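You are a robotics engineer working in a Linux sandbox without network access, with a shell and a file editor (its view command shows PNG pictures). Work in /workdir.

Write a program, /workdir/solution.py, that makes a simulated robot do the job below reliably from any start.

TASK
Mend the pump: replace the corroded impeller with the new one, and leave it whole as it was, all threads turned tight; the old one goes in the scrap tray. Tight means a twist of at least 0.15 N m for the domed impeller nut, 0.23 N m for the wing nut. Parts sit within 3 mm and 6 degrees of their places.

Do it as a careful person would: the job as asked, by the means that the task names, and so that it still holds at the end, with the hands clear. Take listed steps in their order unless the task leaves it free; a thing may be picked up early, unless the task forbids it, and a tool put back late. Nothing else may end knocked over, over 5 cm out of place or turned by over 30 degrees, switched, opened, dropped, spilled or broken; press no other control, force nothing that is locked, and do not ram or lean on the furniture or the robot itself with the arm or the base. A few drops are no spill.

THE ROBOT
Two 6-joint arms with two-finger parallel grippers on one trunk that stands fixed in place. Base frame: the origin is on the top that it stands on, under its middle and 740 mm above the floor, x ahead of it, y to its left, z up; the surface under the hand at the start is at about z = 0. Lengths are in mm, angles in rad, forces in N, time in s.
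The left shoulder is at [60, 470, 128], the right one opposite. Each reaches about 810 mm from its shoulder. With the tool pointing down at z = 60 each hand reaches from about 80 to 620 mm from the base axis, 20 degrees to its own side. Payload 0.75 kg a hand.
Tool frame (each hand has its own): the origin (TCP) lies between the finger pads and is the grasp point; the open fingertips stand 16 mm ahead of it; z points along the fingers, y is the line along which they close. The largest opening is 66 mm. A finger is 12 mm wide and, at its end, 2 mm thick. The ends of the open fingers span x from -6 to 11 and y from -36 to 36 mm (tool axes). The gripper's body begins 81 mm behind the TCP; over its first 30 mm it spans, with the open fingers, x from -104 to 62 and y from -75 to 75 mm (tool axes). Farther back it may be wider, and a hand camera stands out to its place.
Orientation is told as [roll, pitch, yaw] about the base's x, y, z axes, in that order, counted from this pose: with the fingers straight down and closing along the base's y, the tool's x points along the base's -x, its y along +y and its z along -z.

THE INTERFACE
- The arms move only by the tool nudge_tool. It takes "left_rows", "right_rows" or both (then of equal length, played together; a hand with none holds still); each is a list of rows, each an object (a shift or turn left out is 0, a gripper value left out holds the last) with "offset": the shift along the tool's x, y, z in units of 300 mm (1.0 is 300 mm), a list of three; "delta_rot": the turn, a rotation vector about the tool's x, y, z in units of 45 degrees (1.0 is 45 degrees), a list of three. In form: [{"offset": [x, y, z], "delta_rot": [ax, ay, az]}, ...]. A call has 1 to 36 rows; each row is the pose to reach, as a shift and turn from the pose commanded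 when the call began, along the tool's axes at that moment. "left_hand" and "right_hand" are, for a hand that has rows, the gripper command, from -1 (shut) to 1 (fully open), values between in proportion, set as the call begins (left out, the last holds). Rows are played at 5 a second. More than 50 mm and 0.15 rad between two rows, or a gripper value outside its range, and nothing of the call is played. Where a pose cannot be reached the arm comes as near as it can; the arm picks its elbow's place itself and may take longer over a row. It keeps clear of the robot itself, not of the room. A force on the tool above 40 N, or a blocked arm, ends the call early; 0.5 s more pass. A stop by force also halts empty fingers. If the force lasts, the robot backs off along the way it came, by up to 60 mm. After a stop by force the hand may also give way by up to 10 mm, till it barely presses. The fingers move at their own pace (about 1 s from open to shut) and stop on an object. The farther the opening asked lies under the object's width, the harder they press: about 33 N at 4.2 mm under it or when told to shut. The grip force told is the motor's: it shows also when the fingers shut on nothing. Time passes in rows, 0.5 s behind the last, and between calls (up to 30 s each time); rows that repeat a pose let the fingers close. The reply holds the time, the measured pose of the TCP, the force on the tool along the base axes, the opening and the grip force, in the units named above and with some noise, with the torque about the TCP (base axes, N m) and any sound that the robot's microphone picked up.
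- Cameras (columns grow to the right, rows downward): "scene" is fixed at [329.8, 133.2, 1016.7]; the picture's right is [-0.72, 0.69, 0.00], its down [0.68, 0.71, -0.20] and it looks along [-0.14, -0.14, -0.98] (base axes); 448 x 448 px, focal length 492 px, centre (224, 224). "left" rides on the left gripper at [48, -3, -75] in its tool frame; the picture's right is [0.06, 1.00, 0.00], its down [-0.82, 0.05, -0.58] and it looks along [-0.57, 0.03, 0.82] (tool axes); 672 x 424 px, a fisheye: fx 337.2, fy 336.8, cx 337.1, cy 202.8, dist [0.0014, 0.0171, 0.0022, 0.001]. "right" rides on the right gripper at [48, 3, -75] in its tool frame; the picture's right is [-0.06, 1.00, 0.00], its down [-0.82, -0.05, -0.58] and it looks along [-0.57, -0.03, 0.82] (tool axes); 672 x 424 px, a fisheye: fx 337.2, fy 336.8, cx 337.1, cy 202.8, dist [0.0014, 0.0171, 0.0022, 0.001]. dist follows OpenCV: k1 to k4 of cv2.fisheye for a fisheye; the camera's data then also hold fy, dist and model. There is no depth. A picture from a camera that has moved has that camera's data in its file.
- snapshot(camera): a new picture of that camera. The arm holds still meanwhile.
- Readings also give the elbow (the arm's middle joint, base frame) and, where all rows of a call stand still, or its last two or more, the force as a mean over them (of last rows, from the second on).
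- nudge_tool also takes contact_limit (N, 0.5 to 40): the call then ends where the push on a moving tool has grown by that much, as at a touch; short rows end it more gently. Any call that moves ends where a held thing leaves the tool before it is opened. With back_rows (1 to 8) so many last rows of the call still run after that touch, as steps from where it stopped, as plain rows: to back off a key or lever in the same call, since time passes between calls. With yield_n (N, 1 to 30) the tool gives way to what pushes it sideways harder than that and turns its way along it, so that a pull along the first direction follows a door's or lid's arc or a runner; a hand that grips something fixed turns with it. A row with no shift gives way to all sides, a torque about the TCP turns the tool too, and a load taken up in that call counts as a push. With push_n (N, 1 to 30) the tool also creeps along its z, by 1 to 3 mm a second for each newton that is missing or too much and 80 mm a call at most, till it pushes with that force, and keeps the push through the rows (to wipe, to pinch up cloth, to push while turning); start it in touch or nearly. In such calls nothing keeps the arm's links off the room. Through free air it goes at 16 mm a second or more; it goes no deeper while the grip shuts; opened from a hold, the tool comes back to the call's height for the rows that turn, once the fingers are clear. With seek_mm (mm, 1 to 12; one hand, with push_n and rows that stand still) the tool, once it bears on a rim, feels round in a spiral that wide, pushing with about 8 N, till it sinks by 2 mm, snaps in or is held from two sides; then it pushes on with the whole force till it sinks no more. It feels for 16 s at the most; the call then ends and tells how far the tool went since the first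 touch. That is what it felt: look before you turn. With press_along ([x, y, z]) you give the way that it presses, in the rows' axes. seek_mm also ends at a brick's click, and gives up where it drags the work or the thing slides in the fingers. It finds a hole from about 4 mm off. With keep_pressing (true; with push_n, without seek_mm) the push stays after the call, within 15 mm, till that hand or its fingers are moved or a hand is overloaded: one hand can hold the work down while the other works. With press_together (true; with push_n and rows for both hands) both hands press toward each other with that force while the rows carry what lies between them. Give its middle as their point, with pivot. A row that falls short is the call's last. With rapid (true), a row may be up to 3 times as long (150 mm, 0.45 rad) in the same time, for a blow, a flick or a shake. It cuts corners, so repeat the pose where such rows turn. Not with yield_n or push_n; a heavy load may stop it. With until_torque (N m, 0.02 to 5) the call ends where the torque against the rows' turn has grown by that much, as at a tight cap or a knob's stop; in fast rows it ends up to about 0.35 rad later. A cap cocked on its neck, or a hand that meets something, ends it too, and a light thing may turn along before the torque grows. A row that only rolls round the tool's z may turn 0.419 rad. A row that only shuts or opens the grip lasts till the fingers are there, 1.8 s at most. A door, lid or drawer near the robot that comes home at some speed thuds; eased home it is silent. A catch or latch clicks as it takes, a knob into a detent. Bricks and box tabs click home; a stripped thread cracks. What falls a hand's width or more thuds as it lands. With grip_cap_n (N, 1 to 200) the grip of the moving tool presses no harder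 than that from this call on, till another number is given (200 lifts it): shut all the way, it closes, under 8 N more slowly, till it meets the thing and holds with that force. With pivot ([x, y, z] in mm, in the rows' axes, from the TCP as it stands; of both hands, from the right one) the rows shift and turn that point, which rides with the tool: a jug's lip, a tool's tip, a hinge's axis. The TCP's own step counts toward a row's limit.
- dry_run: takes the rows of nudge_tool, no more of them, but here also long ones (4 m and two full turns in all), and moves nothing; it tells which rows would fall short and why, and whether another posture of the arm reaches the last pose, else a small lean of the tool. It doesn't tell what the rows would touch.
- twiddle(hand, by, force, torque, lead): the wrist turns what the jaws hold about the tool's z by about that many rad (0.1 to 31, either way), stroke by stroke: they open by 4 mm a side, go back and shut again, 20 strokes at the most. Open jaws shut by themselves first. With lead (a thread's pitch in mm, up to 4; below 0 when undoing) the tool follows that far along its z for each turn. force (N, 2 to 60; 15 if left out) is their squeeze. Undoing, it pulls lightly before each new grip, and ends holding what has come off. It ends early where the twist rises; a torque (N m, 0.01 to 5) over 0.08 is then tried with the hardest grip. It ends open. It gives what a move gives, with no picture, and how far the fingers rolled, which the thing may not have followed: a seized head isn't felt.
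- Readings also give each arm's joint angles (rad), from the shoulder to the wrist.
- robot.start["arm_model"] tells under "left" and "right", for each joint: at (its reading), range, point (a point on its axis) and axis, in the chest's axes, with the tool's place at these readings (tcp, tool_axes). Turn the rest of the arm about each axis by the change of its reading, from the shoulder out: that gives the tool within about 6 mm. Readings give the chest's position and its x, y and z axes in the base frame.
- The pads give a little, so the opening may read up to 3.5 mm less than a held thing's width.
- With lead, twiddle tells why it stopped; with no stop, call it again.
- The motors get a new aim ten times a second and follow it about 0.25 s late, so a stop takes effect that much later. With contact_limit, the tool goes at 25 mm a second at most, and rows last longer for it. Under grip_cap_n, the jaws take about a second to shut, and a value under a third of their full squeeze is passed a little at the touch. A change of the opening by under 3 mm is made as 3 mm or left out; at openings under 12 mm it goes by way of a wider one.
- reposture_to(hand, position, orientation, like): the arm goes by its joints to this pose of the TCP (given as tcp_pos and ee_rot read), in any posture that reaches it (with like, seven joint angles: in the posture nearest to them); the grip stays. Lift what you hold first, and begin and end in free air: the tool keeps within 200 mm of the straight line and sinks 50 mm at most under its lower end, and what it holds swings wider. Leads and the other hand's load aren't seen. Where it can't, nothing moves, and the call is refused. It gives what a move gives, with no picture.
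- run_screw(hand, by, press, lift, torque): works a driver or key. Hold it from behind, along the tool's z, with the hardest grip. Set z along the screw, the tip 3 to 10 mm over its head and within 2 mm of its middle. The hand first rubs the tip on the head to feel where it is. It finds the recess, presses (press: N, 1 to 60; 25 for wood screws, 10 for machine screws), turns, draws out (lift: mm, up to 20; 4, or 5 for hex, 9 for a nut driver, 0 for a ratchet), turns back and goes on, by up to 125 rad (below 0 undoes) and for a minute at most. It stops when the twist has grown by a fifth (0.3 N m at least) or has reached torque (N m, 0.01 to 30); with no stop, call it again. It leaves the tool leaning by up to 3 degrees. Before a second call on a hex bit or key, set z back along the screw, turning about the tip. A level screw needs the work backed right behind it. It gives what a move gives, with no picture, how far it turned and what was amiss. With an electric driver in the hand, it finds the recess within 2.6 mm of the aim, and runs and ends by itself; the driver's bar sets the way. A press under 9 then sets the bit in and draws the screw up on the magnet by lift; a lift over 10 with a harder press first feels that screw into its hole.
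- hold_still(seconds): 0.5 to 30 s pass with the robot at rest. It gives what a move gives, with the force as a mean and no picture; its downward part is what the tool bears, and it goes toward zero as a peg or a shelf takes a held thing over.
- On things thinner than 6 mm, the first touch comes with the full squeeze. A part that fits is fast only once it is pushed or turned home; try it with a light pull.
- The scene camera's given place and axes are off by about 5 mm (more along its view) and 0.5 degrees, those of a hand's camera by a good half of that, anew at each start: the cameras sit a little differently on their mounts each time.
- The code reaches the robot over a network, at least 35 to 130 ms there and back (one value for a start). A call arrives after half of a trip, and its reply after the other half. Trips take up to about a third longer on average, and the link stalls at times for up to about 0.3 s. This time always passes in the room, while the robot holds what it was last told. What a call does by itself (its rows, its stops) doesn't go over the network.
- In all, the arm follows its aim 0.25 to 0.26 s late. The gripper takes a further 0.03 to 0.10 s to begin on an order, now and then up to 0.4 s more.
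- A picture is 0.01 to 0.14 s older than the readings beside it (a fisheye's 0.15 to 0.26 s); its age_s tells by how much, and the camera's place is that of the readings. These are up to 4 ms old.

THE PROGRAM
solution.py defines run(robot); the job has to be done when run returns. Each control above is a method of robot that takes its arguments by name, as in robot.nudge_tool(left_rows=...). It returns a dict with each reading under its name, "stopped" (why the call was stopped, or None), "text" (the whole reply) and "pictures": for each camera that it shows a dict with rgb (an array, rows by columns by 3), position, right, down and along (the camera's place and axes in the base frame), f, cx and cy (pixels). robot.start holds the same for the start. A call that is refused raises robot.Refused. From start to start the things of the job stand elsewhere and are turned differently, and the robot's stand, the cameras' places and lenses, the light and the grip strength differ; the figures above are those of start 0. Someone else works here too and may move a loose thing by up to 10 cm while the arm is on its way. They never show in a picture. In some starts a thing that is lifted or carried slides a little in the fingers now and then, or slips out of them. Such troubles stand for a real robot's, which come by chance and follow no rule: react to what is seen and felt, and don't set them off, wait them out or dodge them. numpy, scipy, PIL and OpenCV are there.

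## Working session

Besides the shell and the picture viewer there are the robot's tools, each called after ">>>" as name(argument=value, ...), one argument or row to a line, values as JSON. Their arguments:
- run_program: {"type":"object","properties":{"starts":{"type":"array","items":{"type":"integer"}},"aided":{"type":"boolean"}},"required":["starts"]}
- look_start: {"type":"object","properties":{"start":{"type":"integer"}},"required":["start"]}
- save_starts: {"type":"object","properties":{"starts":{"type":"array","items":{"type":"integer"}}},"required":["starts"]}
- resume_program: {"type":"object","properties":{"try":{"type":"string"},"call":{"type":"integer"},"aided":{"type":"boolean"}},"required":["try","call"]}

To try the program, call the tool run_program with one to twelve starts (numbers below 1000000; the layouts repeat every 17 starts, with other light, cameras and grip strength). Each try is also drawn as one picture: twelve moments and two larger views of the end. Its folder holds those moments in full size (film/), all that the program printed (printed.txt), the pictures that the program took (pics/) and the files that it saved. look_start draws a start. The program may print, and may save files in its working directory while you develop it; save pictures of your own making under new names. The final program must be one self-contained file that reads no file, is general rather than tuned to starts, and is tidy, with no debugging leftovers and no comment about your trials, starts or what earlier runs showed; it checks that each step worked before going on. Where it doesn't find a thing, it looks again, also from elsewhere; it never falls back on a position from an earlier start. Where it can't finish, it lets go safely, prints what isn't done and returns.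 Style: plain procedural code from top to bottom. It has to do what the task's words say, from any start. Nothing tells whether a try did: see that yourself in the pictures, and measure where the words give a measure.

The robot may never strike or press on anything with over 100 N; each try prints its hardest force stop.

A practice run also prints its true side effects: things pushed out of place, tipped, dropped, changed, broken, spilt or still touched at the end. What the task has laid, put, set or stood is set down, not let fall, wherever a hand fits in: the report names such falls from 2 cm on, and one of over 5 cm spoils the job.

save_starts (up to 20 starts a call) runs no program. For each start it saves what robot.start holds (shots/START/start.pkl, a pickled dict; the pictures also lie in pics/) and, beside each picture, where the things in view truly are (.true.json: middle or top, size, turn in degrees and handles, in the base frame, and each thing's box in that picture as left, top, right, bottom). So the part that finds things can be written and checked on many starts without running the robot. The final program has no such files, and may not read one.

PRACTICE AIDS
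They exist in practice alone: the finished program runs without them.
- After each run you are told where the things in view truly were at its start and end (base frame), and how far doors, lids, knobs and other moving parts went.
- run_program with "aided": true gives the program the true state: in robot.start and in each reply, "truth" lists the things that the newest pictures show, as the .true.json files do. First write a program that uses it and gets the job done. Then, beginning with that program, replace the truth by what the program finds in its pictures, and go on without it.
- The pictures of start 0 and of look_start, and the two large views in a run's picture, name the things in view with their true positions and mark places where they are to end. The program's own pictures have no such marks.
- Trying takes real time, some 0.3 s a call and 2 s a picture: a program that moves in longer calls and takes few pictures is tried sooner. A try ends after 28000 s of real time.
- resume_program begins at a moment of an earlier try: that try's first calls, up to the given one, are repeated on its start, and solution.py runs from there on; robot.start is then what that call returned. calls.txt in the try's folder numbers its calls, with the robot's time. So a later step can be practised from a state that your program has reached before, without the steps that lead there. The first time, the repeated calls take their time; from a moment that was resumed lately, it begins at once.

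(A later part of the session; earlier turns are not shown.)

>>> run_program(
  starts=[1000,1001,1002,1003,1004,1005,1006,1007,1008,1009,1010,1011],
)

```text
start 1000: the program ran to its end; ended at 1241 s after 663 calls; force stops 0; side effects: none; picture: runs/109_start1000/film.png
truly, at the start (base frame, mm): new impeller middle [77.0, -154.0, 10.0], turned -30.0 degrees; blue pump casing middle [172.0, -30.0, 125.0], turned -90.0 degrees; domed impeller nut middle [160.0, -30.0, 136.0], turned -90.0 degrees; wing nut middle [160.0, 28.0, 138.0], turned -90.0 degrees; wing nut middle [160.0, -88.0, 138.0], turned -90.0 degrees; scrap top [138.0, -304.0, 4.0], turned -110.0 degrees; scrap tray middle [138.0, -304.0, 16.0], turned -110.0 degrees; twenty tooth gear middle [400.0, 250.0, 10.0], turned -82.0 degrees
truly, at the end (base frame, mm): new impeller middle [160.0, -30.0, 117.0], turned -92.0 degrees; blue pump casing middle [171.0, -30.0, 125.0], turned -90.0 degrees; domed impeller nut middle [160.0, -30.0, 136.0], turned -35.0 degrees; wing nut middle [160.0, 28.0, 138.0], turned -3.0 degrees; wing nut middle [160.0, -88.0, 138.0], turned -70.0 degrees; corroded impeller middle [135.0, -305.0, 14.0], turned -90.0 degrees; scrap top [138.0, -304.0, 4.0], turned -110.0 degrees; twenty tooth gear middle [400.0, 250.0, 10.0], turned -82.0 degrees; scrap tray middle [138.0, -304.0, 16.0], turned -110.0 degrees; pump leaflet middle [476.0, -115.0, 133.0], turned -79.0 degrees
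The pump is mended.

start 1001: the program ran to its end; ended at 1150 s after 579 calls; force stops 0; side effects: none; picture: runs/109_start1001/film.png
truly, at the start (base frame, mm): new impeller middle [197.0, -77.0, 10.0], turned 7.0 degrees; blue pump casing middle [172.0, 70.0, 125.0], turned -90.0 degrees; domed impeller nut middle [160.0, 70.0, 136.0], turned -90.0 degrees; wing nut middle [160.0, 128.0, 138.0], turned -90.0 degrees; wing nut middle [160.0, 12.0, 138.0], turned -90.0 degrees; scrap top [50.0, -182.0, 4.0], turned -29.0 degrees; pump leaflet middle [410.0, -13.0, 133.0], turned -80.0 degrees; twenty tooth gear middle [400.0, 350.0, 10.0], turned -82.0 degrees; scrap tray middle [50.0, -182.0, 16.0], turned -29.0 degrees
truly, at the end (base frame, mm): blue pump casing middle [172.0, 69.0, 125.0], turned -90.0 degrees; domed impeller nut middle [160.0, 70.0, 136.0], turned -21.0 degrees; wing nut middle [128.0, 309.0, 11.0], turned -60.0 degrees; wing nut middle [277.0, 319.0, 13.0], turned -50.0 degrees; corroded impeller middle [51.0, -178.0, 14.0], turned -121.0 degrees; scrap top [50.0, -182.0, 4.0], turned -29.0 degrees; twenty tooth gear middle [400.0, 350.0, 10.0], turned -82.0 degrees
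Mishap: the wing nut has slipped out of the fingers.
Mishap: the fingers closed to 2.9 mm instead of 33.
Stopped: the wing nut is nowhere to be seen. Not done: screw a wing nut on; screw a wing nut on.

start 1002: the program ran to its end; ended at 1209 s after 672 calls; force stops 0; side effects: none; picture: runs/109_start1002/film.png
truly, at the start (base frame, mm): new impeller middle [162.0, 134.0, 10.0], turned 163.0 degrees; blue pump casing middle [78.0, -70.0, 125.0], turned 90.0 degrees; domed impeller nut middle [90.0, -70.0, 136.0], turned 90.0 degrees; wing nut middle [90.0, -128.0, 138.0], turned 90.0 degrees; wing nut middle [90.0, -12.0, 138.0], turned 90.0 degrees; scrap top [11.0, 268.0, 4.0], turned 83.0 degrees; scrap tray middle [11.0, 268.0, 16.0], turned 83.0 degrees
truly, at the end (base frame, mm): new impeller middle [90.0, -70.0, 117.0], turned 86.0 degrees; blue pump casing middle [78.0, -70.0, 125.0], turned 90.0 degrees; domed impeller nut middle [90.0, -70.0, 136.0], turned 109.0 degrees; wing nut middle [90.0, -128.0, 138.0], turned 178.0 degrees; wing nut middle [90.0, -12.0, 138.0], turned 110.0 degrees; corroded impeller middle [17.0, 271.0, 14.0], turned -150.0 degrees; scrap top [11.0, 272.0, 4.0], turned 85.0 degrees; scrap tray middle [11.0, 272.0, 16.0], turned 85.0 degrees
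Mishap: the corroded impeller has slipped out of the fingers.
The pump is mended.

start 1003: the program ran to its end; ended at 1308 s after 724 calls; force stops 0; side effects: none; picture: runs/109_start1003/film.png
truly, at the start (base frame, mm): new impeller middle [273.0, -111.0, 10.0], turned -17.0 degrees; blue pump casing middle [128.0, -70.0, 125.0], turned 90.0 degrees; domed impeller nut middle [140.0, -70.0, 136.0], turned 90.0 degrees; wing nut middle [140.0, -128.0, 138.0], turned 90.0 degrees; wing nut middle [140.0, -12.0, 138.0], turned 90.0 degrees; corroded impeller middle [140.0, -70.0, 117.0], turned 90.0 degrees; scrap top [191.0, 166.0, 4.0], turned 168.0 degrees; scrap tray middle [191.0, 166.0, 16.0], turned 168.0 degrees
truly, at the end (base frame, mm): shaft seal middle [140.0, -70.0, 103.0], turned 89.0 degrees; blue pump casing middle [129.0, -69.0, 125.0], turned 90.0 degrees; domed impeller nut middle [140.0, -70.0, 136.0], turned -128.0 degrees; wing nut middle [140.0, -128.0, 138.0], turned -79.0 degrees; wing nut middle [140.0, -12.0, 138.0], turned -26.0 degrees; corroded impeller middle [192.0, 160.0, 14.0], turned 58.0 degrees; scrap top [191.0, 166.0, 4.0], turned 168.0 degrees; scrap tray middle [191.0, 166.0, 16.0], turned 168.0 degrees
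Mishap: the wing nut has slid in the fingers.
The pump is mended.

start 1004: the program ran to its end; ended at 1197 s after 663 calls; force stops 0; side effects: none; picture: runs/109_start1004/film.png
truly, at the start (base frame, mm): new impeller middle [209.0, -68.0, 10.0], turned 82.0 degrees; blue pump casing middle [171.0, 70.0, 125.0], turned -90.0 degrees; domed impeller nut middle [160.0, 70.0, 136.0], turned -90.0 degrees; wing nut middle [160.0, 128.0, 138.0], turned -90.0 degrees; wing nut middle [160.0, 12.0, 138.0], turned -90.0 degrees; corroded impeller middle [160.0, 70.0, 117.0], turned -90.0 degrees; scrap top [262.0, -269.0, 4.0], turned -115.0 degrees; pump leaflet middle [464.0, 76.0, 133.0], turned -100.0 degrees; scrap tray middle [262.0, -269.0, 16.0], turned -115.0 degrees; twenty tooth gear middle [400.0, 350.0, 10.0], turned -82.0 degrees
truly, at the end (base frame, mm): blue pump casing middle [171.0, 71.0, 125.0], turned -90.0 degrees; domed impeller nut middle [160.0, 70.0, 136.0], turned 51.0 degrees; wing nut middle [160.0, 128.0, 138.0], turned 42.0 degrees; wing nut middle [160.0, 12.0, 138.0], turned 21.0 degrees; corroded impeller middle [265.0, -269.0, 14.0], turned -180.0 degrees; scrap top [262.0, -269.0, 4.0], turned -115.0 degrees; twenty tooth gear middle [400.0, 350.0, 10.0], turned -82.0 degrees; scrap tray middle [262.0, -269.0, 16.0], turned -115.0 degrees; pump leaflet middle [464.0, 76.0, 133.0], turned -100.0 degrees
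The pump is mended.

start 1005: the program ran to its end; ended at 1219 s after 672 calls; force stops 0; side effects: none; picture: runs/109_start1005/film.png
truly, at the start (base frame, mm): new impeller middle [239.0, 283.0, 10.0], turned 107.0 degrees; blue pump casing middle [128.0, -20.0, 125.0], turned 90.0 degrees; domed impeller nut middle [140.0, -20.0, 136.0], turned 90.0 degrees; wing nut middle [140.0, -78.0, 138.0], turned 90.0 degrees; wing nut middle [140.0, 38.0, 138.0], turned 90.0 degrees; corroded impeller middle [140.0, -20.0, 117.0], turned 90.0 degrees; scrap top [67.0, 224.0, 4.0], turned 106.0 degrees; scrap tray middle [67.0, 224.0, 16.0], turned 106.0 degrees
truly, at the end (base frame, mm): new impeller middle [140.0, -20.0, 117.0], turned 89.0 degrees; blue pump casing middle [129.0, -19.0, 125.0], turned 90.0 degrees; domed impeller nut middle [140.0, -20.0, 136.0], turned 173.0 degrees; wing nut middle [140.0, -78.0, 138.0], turned 113.0 degrees; wing nut middle [140.0, 38.0, 138.0], turned 129.0 degrees; corroded impeller middle [75.0, 226.0, 14.0], turned 62.0 degrees; scrap top [67.0, 223.0, 4.0], turned 106.0 degrees; scrap tray middle [67.0, 223.0, 16.0], turned 106.0 degrees
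The pump is mended.

start 1006: the program ran to its end; ended at 1217 s after 682 calls; force stops 0; side effects: none; picture: runs/109_start1006/film.png
truly, at the start (base frame, mm): new impeller middle [39.0, -188.0, 10.0], turned 55.0 degrees; blue pump casing middle [171.0, 70.0, 125.0], turned -90.0 degrees; domed impeller nut middle [160.0, 70.0, 136.0], turned -90.0 degrees; wing nut middle [160.0, 128.0, 138.0], turned -90.0 degrees; wing nut middle [160.0, 12.0, 138.0], turned -90.0 degrees; scrap top [220.0, -208.0, 4.0], turned -98.0 degrees; pump leaflet middle [447.0, -51.0, 133.0], turned -79.0 degrees; scrap tray middle [220.0, -208.0, 16.0], turned -98.0 degrees; twenty tooth gear middle [400.0, 350.0, 10.0], turned -82.0 degrees
truly, at the end (base frame, mm): blue pump casing middle [171.0, 70.0, 125.0], turned -90.0 degrees; domed impeller nut middle [160.0, 70.0, 136.0], turned 84.0 degrees; wing nut middle [160.0, 128.0, 138.0], turned 42.0 degrees; wing nut middle [160.0, 12.0, 138.0], turned 20.0 degrees; corroded impeller middle [216.0, -208.0, 14.0], turned -180.0 degrees; scrap top [220.0, -208.0, 4.0], turned -98.0 degrees; twenty tooth gear middle [400.0, 350.0, 10.0], turned -82.0 degrees; scrap tray middle [220.0, -208.0, 16.0], turned -98.0 degrees; pump leaflet middle [447.0, -51.0, 133.0], turned -79.0 degrees
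Mishap: the new impeller has slipped out of the fingers.
The pump is mended.

start 1007: the program ran to its end; ended at 1262 s after 698 calls; force stops 0; side effects: none; picture: runs/109_start1007/film.png
truly, at the start (base frame, mm): new impeller middle [221.0, -57.0, 10.0], turned -38.0 degrees; blue pump casing middle [171.0, 70.0, 125.0], turned -90.0 degrees; domed impeller nut middle [160.0, 70.0, 136.0], turned -90.0 degrees; wing nut middle [160.0, 128.0, 138.0], turned -90.0 degrees; wing nut middle [160.0, 12.0, 138.0], turned -90.0 degrees; corroded impeller middle [160.0, 70.0, 117.0], turned -90.0 degrees; scrap top [205.0, -252.0, 4.0], turned -71.0 degrees; pump leaflet middle [449.0, -28.0, 133.0], turned -95.0 degrees; scrap tray middle [205.0, -252.0, 16.0], turned -71.0 degrees; twenty tooth gear middle [400.0, 350.0, 10.0], turned -82.0 degrees
truly, at the end (base frame, mm): blue pump casing middle [171.0, 70.0, 125.0], turned -90.0 degrees; domed impeller nut middle [160.0, 70.0, 136.0], turned 100.0 degrees; wing nut middle [160.0, 128.0, 138.0], turned 21.0 degrees; wing nut middle [160.0, 12.0, 138.0], turned -159.0 degrees; corroded impeller middle [210.0, -256.0, 14.0], turned -155.0 degrees; scrap top [205.0, -252.0, 4.0], turned -71.0 degrees; twenty tooth gear middle [400.0, 350.0, 10.0], turned -82.0 degrees; scrap tray middle [205.0, -252.0, 16.0], turned -71.0 degrees
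Mishap: the wing nut has slid in the fingers.
The pump is mended.

start 1008: the program ran to its end; ended at 1281 s after 777 calls; force stops 0; side effects: pm wing1 is still touched; picture: runs/109_start1008/film.png
truly, at the start (base frame, mm): new impeller middle [19.0, -229.0, 10.0], turned -128.0 degrees; blue pump casing middle [171.0, 70.0, 125.0], turned -90.0 degrees; domed impeller nut middle [160.0, 70.0, 136.0], turned -90.0 degrees; wing nut middle [160.0, 128.0, 138.0], turned -90.0 degrees; wing nut middle [160.0, 12.0, 138.0], turned -90.0 degrees; scrap top [261.0, -236.0, 4.0], turned -94.0 degrees; pump leaflet middle [458.0, 12.0, 133.0], turned -89.0 degrees; scrap tray middle [261.0, -236.0, 16.0], turned -94.0 degrees; twenty tooth gear middle [400.0, 350.0, 10.0], turned -82.0 degrees
truly, at the end (base frame, mm): blue pump casing middle [172.0, 69.0, 125.0], turned -90.0 degrees; domed impeller nut middle [160.0, 70.0, 136.0], turned -4.0 degrees; wing nut middle [206.0, 222.0, 11.0], turned -126.0 degrees; wing nut middle [42.0, 215.0, 11.0], turned 52.0 degrees; corroded impeller middle [266.0, -236.0, 14.0], turned -177.0 degrees; scrap top [261.0, -236.0, 4.0], turned -94.0 degrees; scrap tray middle [261.0, -236.0, 16.0], turned -94.0 degrees; twenty tooth gear middle [400.0, 350.0, 10.0], turned -82.0 degrees
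Mishap: the wing nut has slipped out of the fingers.
Mishap: the new impeller lies otherwise than it seemed.
Mishap: the wing nut lies otherwise than it seemed.
Mishap: the wing nut hangs by its wings.
Mishap: it does not come to stand.
Mishap: it does not come to stand.
Mishap: it does not come to stand.
Mishap: it does not come to stand.
Mishap: it does not come to stand.
Mishap: it does not come to stand.
Mishap: it does not come to stand.
Mishap: it does not come to stand.
Mishap: it does not come to stand.
Mishap: it does not come to stand.
Stopped: it went wrong too often. Not done: screw a wing nut on; screw a wing nut on.
Mishap: it does not come to stand.
Mishap: it does not come to stand.
Mishap: it does not come to stand.
Mishap: it does not come to stand.
Mishap: it does not come to stand.
Mishap: it does not come to stand.
Mishap: it does not come to stand.
Mishap: it does not come to stand.
Mishap: it does not come to stand.
Mishap: it does not come to stand.
Mishap: it does not come to stand.
Mishap: it does not come to stand.
The hands could not be taken clear.

start 1009: the program ran to its end; ended at 1172 s after 644 calls; force stops 0; side effects: none; picture: runs/109_start1009/film.png
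truly, at the start (base frame, mm): new impeller middle [174.0, -48.0, 10.0], turned 167.0 degrees; blue pump casing middle [171.0, 70.0, 125.0], turned -90.0 degrees; domed impeller nut middle [160.0, 70.0, 136.0], turned -90.0 degrees; wing nut middle [160.0, 128.0, 138.0], turned -90.0 degrees; wing nut middle [160.0, 12.0, 138.0], turned -90.0 degrees; scrap top [111.0, -201.0, 4.0], turned -68.0 degrees; pump leaflet middle [416.0, 44.0, 133.0], turned -89.0 degrees; scrap tray middle [111.0, -201.0, 16.0], turned -68.0 degrees; twenty tooth gear middle [400.0, 350.0, 10.0], turned -82.0 degrees
truly, at the end (base frame, mm): blue pump casing middle [172.0, 70.0, 125.0], turned -90.0 degrees; domed impeller nut middle [160.0, 70.0, 136.0], turned -39.0 degrees; wing nut middle [160.0, 128.0, 138.0], turned 10.0 degrees; wing nut middle [160.0, 12.0, 138.0], turned 22.0 degrees; corroded impeller middle [109.0, -198.0, 14.0], turned -147.0 degrees; scrap top [111.0, -201.0, 4.0], turned -68.0 degrees; twenty tooth gear middle [400.0, 350.0, 10.0], turned -82.0 degrees; scrap tray middle [111.0, -201.0, 16.0], turned -68.0 degrees; pump leaflet middle [416.0, 44.0, 133.0], turned -89.0 degrees
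The pump is mended.

start 1010: the program ran to its end; ended at 1239 s after 676 calls; force stops 0; side effects: none; picture: runs/109_start1010/film.png
truly, at the start (base frame, mm): new impeller middle [123.0, -147.0, 10.0], turned 71.0 degrees; blue pump casing middle [171.0, 70.0, 125.0], turned -90.0 degrees; domed impeller nut middle [160.0, 70.0, 136.0], turned -90.0 degrees; wing nut middle [160.0, 128.0, 138.0], turned -90.0 degrees; wing nut middle [160.0, 12.0, 138.0], turned -90.0 degrees; corroded impeller middle [160.0, 70.0, 117.0], turned -90.0 degrees; scrap top [308.0, -256.0, 4.0], turned -70.0 degrees; pump leaflet middle [394.0, 83.0, 133.0], turned -84.0 degrees; scrap tray middle [308.0, -256.0, 16.0], turned -70.0 degrees; twenty tooth gear middle [400.0, 350.0, 10.0], turned -82.0 degrees
truly, at the end (base frame, mm): blue pump casing middle [172.0, 70.0, 125.0], turned -90.0 degrees; domed impeller nut middle [160.0, 70.0, 136.0], turned -49.0 degrees; wing nut middle [160.0, 128.0, 138.0], turned -129.0 degrees; wing nut middle [160.0, 12.0, 138.0], turned 6.0 degrees; corroded impeller middle [315.0, -256.0, 14.0], turned -1.0 degrees; scrap top [308.0, -256.0, 4.0], turned -70.0 degrees; twenty tooth gear middle [400.0, 350.0, 10.0], turned -82.0 degrees; scrap tray middle [308.0, -256.0, 16.0], turned -70.0 degrees; pump leaflet middle [394.0, 83.0, 133.0], turned -84.0 degrees
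The pump is mended.

start 1011: the program ran to its end; ended at 1259 s after 702 calls; force stops 0; side effects: none; picture: runs/109_start1011/film.png
truly, at the start (base frame, mm): new impeller middle [190.0, -77.0, 10.0], turned 130.0 degrees; blue pump casing middle [171.0, 70.0, 125.0], turned -90.0 degrees; domed impeller nut middle [160.0, 70.0, 136.0], turned -90.0 degrees; wing nut middle [160.0, 128.0, 138.0], turned -90.0 degrees; wing nut middle [160.0, 12.0, 138.0], turned -90.0 degrees; corroded impeller middle [160.0, 70.0, 117.0], turned -90.0 degrees; scrap top [104.0, -259.0, 4.0], turned 108.0 degrees; pump leaflet middle [405.0, 79.0, 133.0], turned -109.0 degrees; scrap tray middle [104.0, -259.0, 16.0], turned 108.0 degrees; twenty tooth gear middle [400.0, 350.0, 10.0], turned -82.0 degrees
truly, at the end (base frame, mm): blue pump casing middle [172.0, 70.0, 125.0], turned -90.0 degrees; domed impeller nut middle [160.0, 70.0, 136.0], turned 23.0 degrees; wing nut middle [160.0, 128.0, 138.0], turned 158.0 degrees; wing nut middle [160.0, 12.0, 138.0], turned -144.0 degrees; corroded impeller middle [106.0, -263.0, 14.0], turned -154.0 degrees; scrap top [104.0, -259.0, 4.0], turned 108.0 degrees; twenty tooth gear middle [400.0, 350.0, 10.0], turned -82.0 degrees; scrap tray middle [104.0, -259.0, 16.0], turned 108.0 degrees; pump leaflet middle [405.0, 79.0, 133.0], turned -109.0 degrees
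Mishap: the wing nut has slipped out of the fingers.
Mishap: the wing nut has slipped out of the fingers.
The pump is mended.
```

```bash
cd /workdir/runs; ls 109_start1008 109_start1008/pics | tail -50 | tr '\n' ' '; echo; sed -n 1,3p 109_start1008/calls.txt; sed -n 520,590p 109_start1008/calls.txt | cut -c1-230; cat 109_start1008/printed.txt | head -5
```

```text
689_left.json 689_left.png 698_left.json 698_left.png 700_left.json 700_left.png 710_left.json 710_left.png 712_left.json 712_left.png 721_left.json 721_left.png 723_left.json 723_left.png 732_left.json 732_left.png 734_left.json 734_left.png 744_left.json 744_left.png 746_left.json 746_left.png 756_left.json 756_left.png 758_left.json 758_left.png 767_left.json 767_left.png 769_left.json 769_left.png 778_left.json 778_left.png 780_left.json 780_left.png 789_left.json 789_left.png 791_left.json 791_left.png 801_left.json 801_left.png 803_left.json 803_left.png 812_left.json 812_left.png 814_left.json 814_left.png 823_left.json 823_left.png 825_left.json 825_left.png 
1 2.6 s nudge_tool
2 5.6 s nudge_tool
3 5.6 s snapshot
520 931.9 s snapshot
521 933.7 s nudge_tool
522 934.6 s nudge_tool
523 935.6 s nudge_tool
524 936.5 s nudge_tool
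525 937.5 s nudge_tool
526 939.0 s nudge_tool
527 939.1 s snapshot
528 941.1 s nudge_tool
529 944.3 s nudge_tool
530 944.3 s snapshot
531 946.3 s nudge_tool
532 946.4 s snapshot
533 947.5 s nudge_tool
534 948.9 s nudge_tool
535 950.0 s nudge_tool
536 952.7 s nudge_tool
537 954.4 s nudge_tool
538 954.5 s snapshot
539 956.4 s nudge_tool
540 956.4 s snapshot
541 957.9 s nudge_tool
542 959.2 s nudge_tool
543 960.6 s nudge_tool
544 962.0 s nudge_tool
545 963.3 s nudge_tool
546 964.7 s nudge_tool
547 967.5 s nudge_tool
548 970.2 s nudge_tool
549 970.3 s snapshot
550 972.2 s nudge_tool
551 972.2 s snapshot
552 973.7 s nudge_tool
553 975.1 s nudge_tool
554 976.5 s nudge_tool
555 977.8 s nudge_tool
556 979.2 s nudge_tool
557 980.5 s nudge_tool
558 983.3 s nudge_tool
559 985.1 s nudge_tool
560 985.1 s snapshot
561 987.0 s nudge_tool
562 987.1 s snapshot
563 988.6 s nudge_tool
564 989.9 s nudge_tool
565 991.3 s nudge_tool
566 992.6 s nudge_tool
567 994.0 s nudge_tool
568 996.8 s nudge_tool
569 998.6 s nudge_tool
570 998.6 s snapshot
571 1000.5 s nudge_tool
572 1000.6 s snapshot
573 1002.1 s nudge_tool
574 1003.4 s nudge_tool
575 1004.8 s nudge_tool
576 1006.2 s nudge_tool
577 1007.5 s nudge_tool
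578 1008.9 s nudge_tool
579 1011.7 s nudge_tool
580 1013.5 s nudge_tool
581 1013.5 s snapshot
582 1015.4 s nudge_tool
583 1015.5 s snapshot
584 1017.0 s nudge_tool
585 1018.3 s nudge_tool
586 1019.7 s nudge_tool
587 1021.0 s nudge_tool
588 1022.4 s nudge_tool
589 1025.2 s nudge_tool
590 1027.1 s nudge_tool
Mishap: the wing nut has slipped out of the fingers.
Mishap: the new impeller lies otherwise than it seemed.
Mishap: the wing nut lies otherwise than it seemed.
Mishap: the wing nut hangs by its wings.
Mishap: it does not come to stand.
```

```bash
cd /workdir/runs; ls 109_start1001/pics | tail -62 | tr '\n' ' '; echo; sed -n 495,580p 109_start1001/calls.txt | cut -c1-200
```

```text
550_left.json 550_left.png 553_right.json 553_right.png 557_left.json 557_left.png 560_right.json 560_right.png 563_left.json 563_left.png 565_left.json 565_left.png 568_right.json 568_right.png 570_right.json 570_right.png 572_right.json 572_right.png 575_right.json 575_right.png 578_scene.json 578_scene.png 581_scene.json 581_scene.png 583_left.json 583_left.png 586_right.json 586_right.png 589_left.json 589_left.png 592_left.json 592_left.png 594_left.json 594_left.png 596_left.json 596_left.png 598_left.json 598_left.png 601_left.json 601_left.png 603_left.json 603_left.png 605_left.json 605_left.png 607_left.json 607_left.png 610_right.json 610_right.png 613_left.json 613_left.png 616_right.json 616_right.png 618_right.json 618_right.png 620_right.json 620_right.png 623_right.json 623_right.png 626_left.json 626_left.png 629_scene.json 629_scene.png 
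495 909.8 s nudge_tool
496 909.8 s snapshot
497 914.2 s nudge_tool
498 914.2 s snapshot
499 918.7 s nudge_tool
500 918.7 s snapshot
501 921.5 s nudge_tool
502 921.5 s snapshot
503 931.8 s nudge_tool
504 936.8 s nudge_tool
505 936.9 s snapshot
506 947.7 s nudge_tool
507 952.5 s nudge_tool
508 952.5 s snapshot
509 959.5 s nudge_tool
510 964.1 s nudge_tool
511 964.2 s snapshot
512 971.0 s nudge_tool
513 973.4 s nudge_tool
514 973.4 s snapshot
515 979.0 s nudge_tool
516 979.0 s snapshot
517 982.6 s nudge_tool
518 985.8 s nudge_tool
519 985.8 s snapshot
520 990.2 s nudge_tool
521 990.2 s snapshot
522 994.6 s nudge_tool
523 994.7 s snapshot
524 999.1 s nudge_tool
525 999.1 s snapshot
526 1000.5 s nudge_tool
527 1008.1 s nudge_tool
528 1008.2 s snapshot
529 1009.4 s nudge_tool
530 1010.3 s nudge_tool
531 1010.4 s snapshot
532 1013.7 s nudge_tool
533 1013.8 s snapshot
534 1019.2 s nudge_tool
535 1022.8 s nudge_tool
536 1022.8 s snapshot
537 1028.7 s nudge_tool
538 1032.8 s nudge_tool
539 1032.9 s snapshot
540 1043.3 s nudge_tool
541 1045.1 s nudge_tool
542 1045.1 s snapshot
543 1053.9 s nudge_tool
544 1053.9 s snapshot
545 1058.3 s nudge_tool
546 1058.3 s snapshot
547 1062.7 s nudge_tool
548 1062.8 s snapshot
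549 1065.4 s nudge_tool
550 1065.4 s snapshot
551 1070.9 s nudge_tool
552 1070.9 s snapshot
553 1079.4 s nudge_tool
554 1079.5 s snapshot
555 1083.8 s nudge_tool
556 1083.9 s snapshot
557 1088.2 s nudge_tool
558 1092.6 s nudge_tool
559 1092.7 s snapshot
560 1102.2 s nudge_tool
561 1105.4 s nudge_tool
562 1105.4 s snapshot
563 1109.0 s nudge_tool
564 1112.2 s nudge_tool
565 1112.2 s snapshot
566 1116.5 s nudge_tool
567 1116.6 s snapshot
568 1120.9 s nudge_tool
569 1121.0 s snapshot
570 1127.2 s nudge_tool
571 1127.3 s snapshot
572 1137.0 s nudge_tool
573 1141.0 s nudge_tool
574 1141.0 s snapshot
575 1147.3 s nudge_tool
576 1148.2 s nudge_tool
577 1148.3 s snapshot
578 1149.5 s nudge_tool
579 1150.4 s nudge_tool
```

View /workdir/runs/109_start1001/film.png

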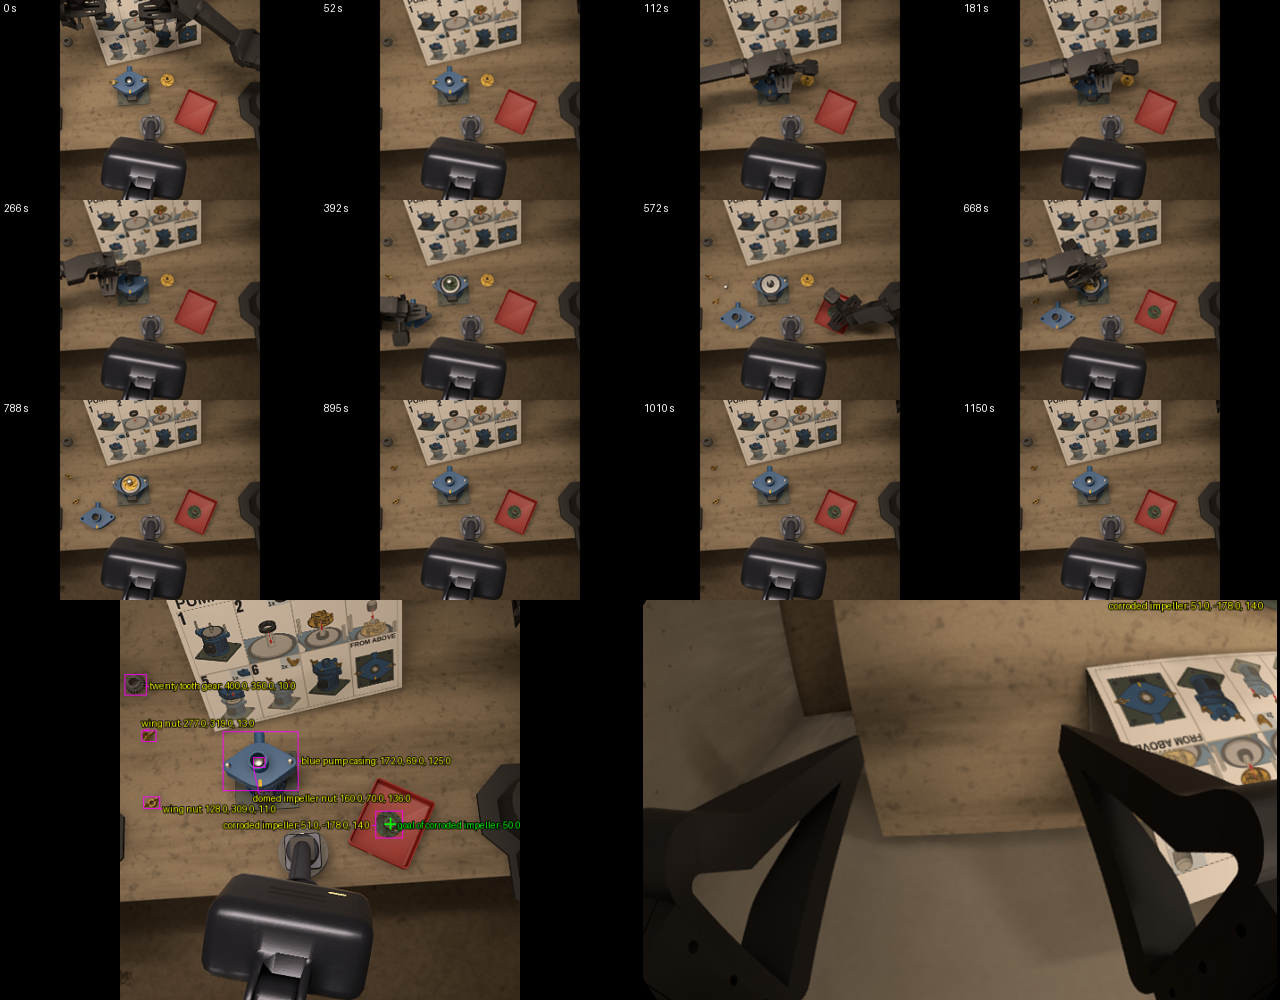

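View /workdir/runs/109_start1008/film.png

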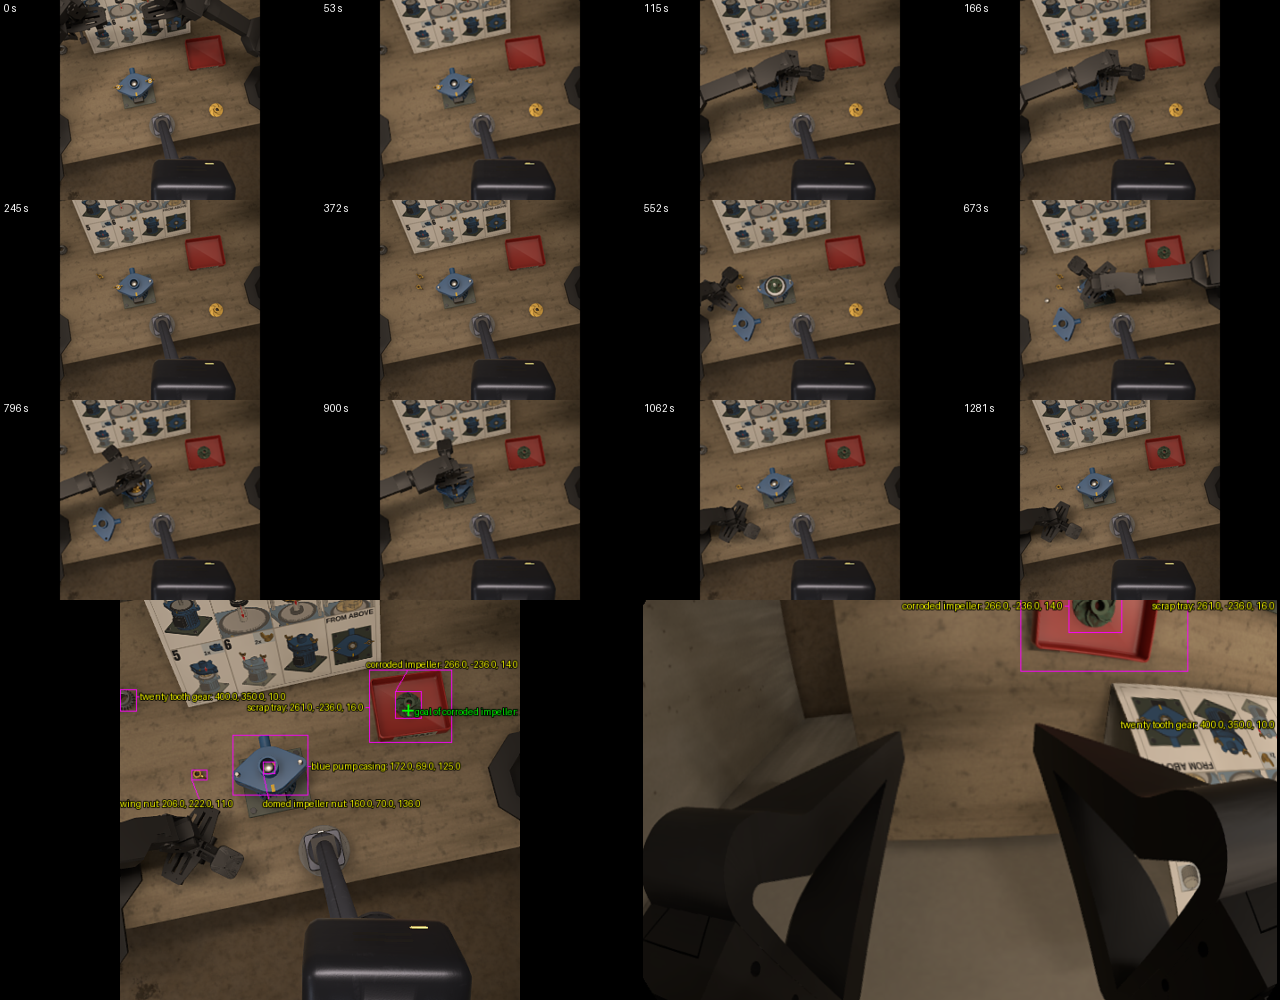

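```bash
cd /workdir/runs; cat > /tmp/sheet.py <<'E'
import sys,glob,cv2,numpy as np,os,json
run,lo,hi,out=sys.argv[1],int(sys.argv[2]),int(sys.argv[3]),sys.argv[4]
fs=[f for f in sorted(glob.glob(f'{run}/pics/*_[lr]*.png')) if lo<=int(os.path.basename(f)[:3])<=hi][:16]
ims=[]
for f in fs:
    im=cv2.imread(f)[40:330,190:490].copy(); im=cv2.resize(im,None,fx=1.25,fy=1.25); cv2.putText(im,os.path.basename(f),(4,16),0,0.55,(0,255,255),1); ims.append(im)
while len(ims)%4: ims.append(0*ims[0])
cv2.imwrite(out,np.vstack([np.hstack(ims[i:i+4]) for i in range(0,len(ims),4)]))
E
ls 109_start1001/pics/*.png | sed 's/.*\///' | tail -55 | head -30 | tr '\n' ' '; echo;  ls 109_start1008/pics/*.png | sed 's/.*\///' | tail -62 | head -26 | tr '\n' ' '; sed -n 465,496p 109_start1001/calls.txt | tr '\n' ';'; sed -n 500,522p 109_start1008/calls.txt | tr '\n' ';'; python3 /tmp/sheet.py 109_start1001 518 552 /tmp/a.png; python3 /tmp/sheet.py 109_start1008 555 612 /tmp/b.png; cat 109_start1001/pics/550_left.json
```

```text
469_left.png 472_scene.png 474_left.png 476_left.png 481_left.png 484_left.png 486_left.png 488_left.png 498_left.png 503_left.png 506_scene.png 508_left.png 510_left.png 518_left.png 523_scene.png 525_left.png 527_left.png 529_left.png 538_scene.png 540_left.png 542_left.png 544_left.png 546_left.png 548_left.png 550_left.png 553_right.png 557_left.png 560_right.png 563_left.png 565_left.png 
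428_left.png 518_left.png 521_scene.png 523_left.png 525_left.png 528_left.png 531_left.png 533_left.png 535_left.png 552_left.png 557_left.png 560_scene.png 562_left.png 566_left.png 568_left.png 575_left.png 578_left.png 580_left.png 586_left.png 589_left.png 598_left.png 600_left.png 609_left.png 611_left.png 619_left.png 621_left.png 465 853.6 s nudge_tool;466 854.5 s nudge_tool;467 855.5 s nudge_tool;468 856.4 s nudge_tool;469 858.0 s nudge_tool;470 858.0 s snapshot;471 859.9 s nudge_tool;472 861.9 s nudge_tool;473 867.0 s nudge_tool;474 867.9 s nudge_tool;475 867.9 s snapshot;476 871.2 s nudge_tool;477 871.3 s snapshot;478 877.3 s nudge_tool;479 877.3 s snapshot;480 881.3 s nudge_tool;481 881.3 s snapshot;482 883.0 s nudge_tool;483 883.9 s nudge_tool;484 884.9 s nudge_tool;485 886.4 s nudge_tool;486 887.8 s nudge_tool;487 890.5 s nudge_tool;488 894.1 s nudge_tool;489 895.1 s nudge_tool;490 895.1 s snapshot;491 898.5 s nudge_tool;492 898.5 s snapshot;493 905.2 s nudge_tool;494 905.3 s snapshot;495 909.8 s nudge_tool;496 909.8 s snapshot;500 892.6 s nudge_tool;501 894.2 s nudge_tool;502 895.7 s nudge_tool;503 897.3 s nudge_tool;504 898.9 s nudge_tool;505 898.9 s snapshot;506 900.1 s nudge_tool;507 901.7 s nudge_tool;508 903.5 s nudge_tool;509 903.5 s snapshot;510 907.2 s nudge_tool;511 908.1 s nudge_tool;512 908.2 s snapshot;513 912.8 s nudge_tool;514 912.8 s snapshot;515 916.4 s nudge_tool;516 919.2 s nudge_tool;517 927.9 s nudge_tool;518 927.9 s snapshot;519 931.9 s nudge_tool;520 931.9 s snapshot;521 933.7 s nudge_tool;522 934.6 s nudge_tool;{"position": [194.1, 222.0, 393.8], "right": [-0.334, -0.9424, -0.0174], "down": [-0.7755, 0.2643, 0.5732], "along": [-0.5357, 0.2049, -0.8192], "f": 337.2, "cx": 337.1, "cy": 202.8, "fy": 336.8, "dist": [0.0014, 0.0171, 0.0022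, 0.001], "model": "fisheye", "age_s": 0.186}
```

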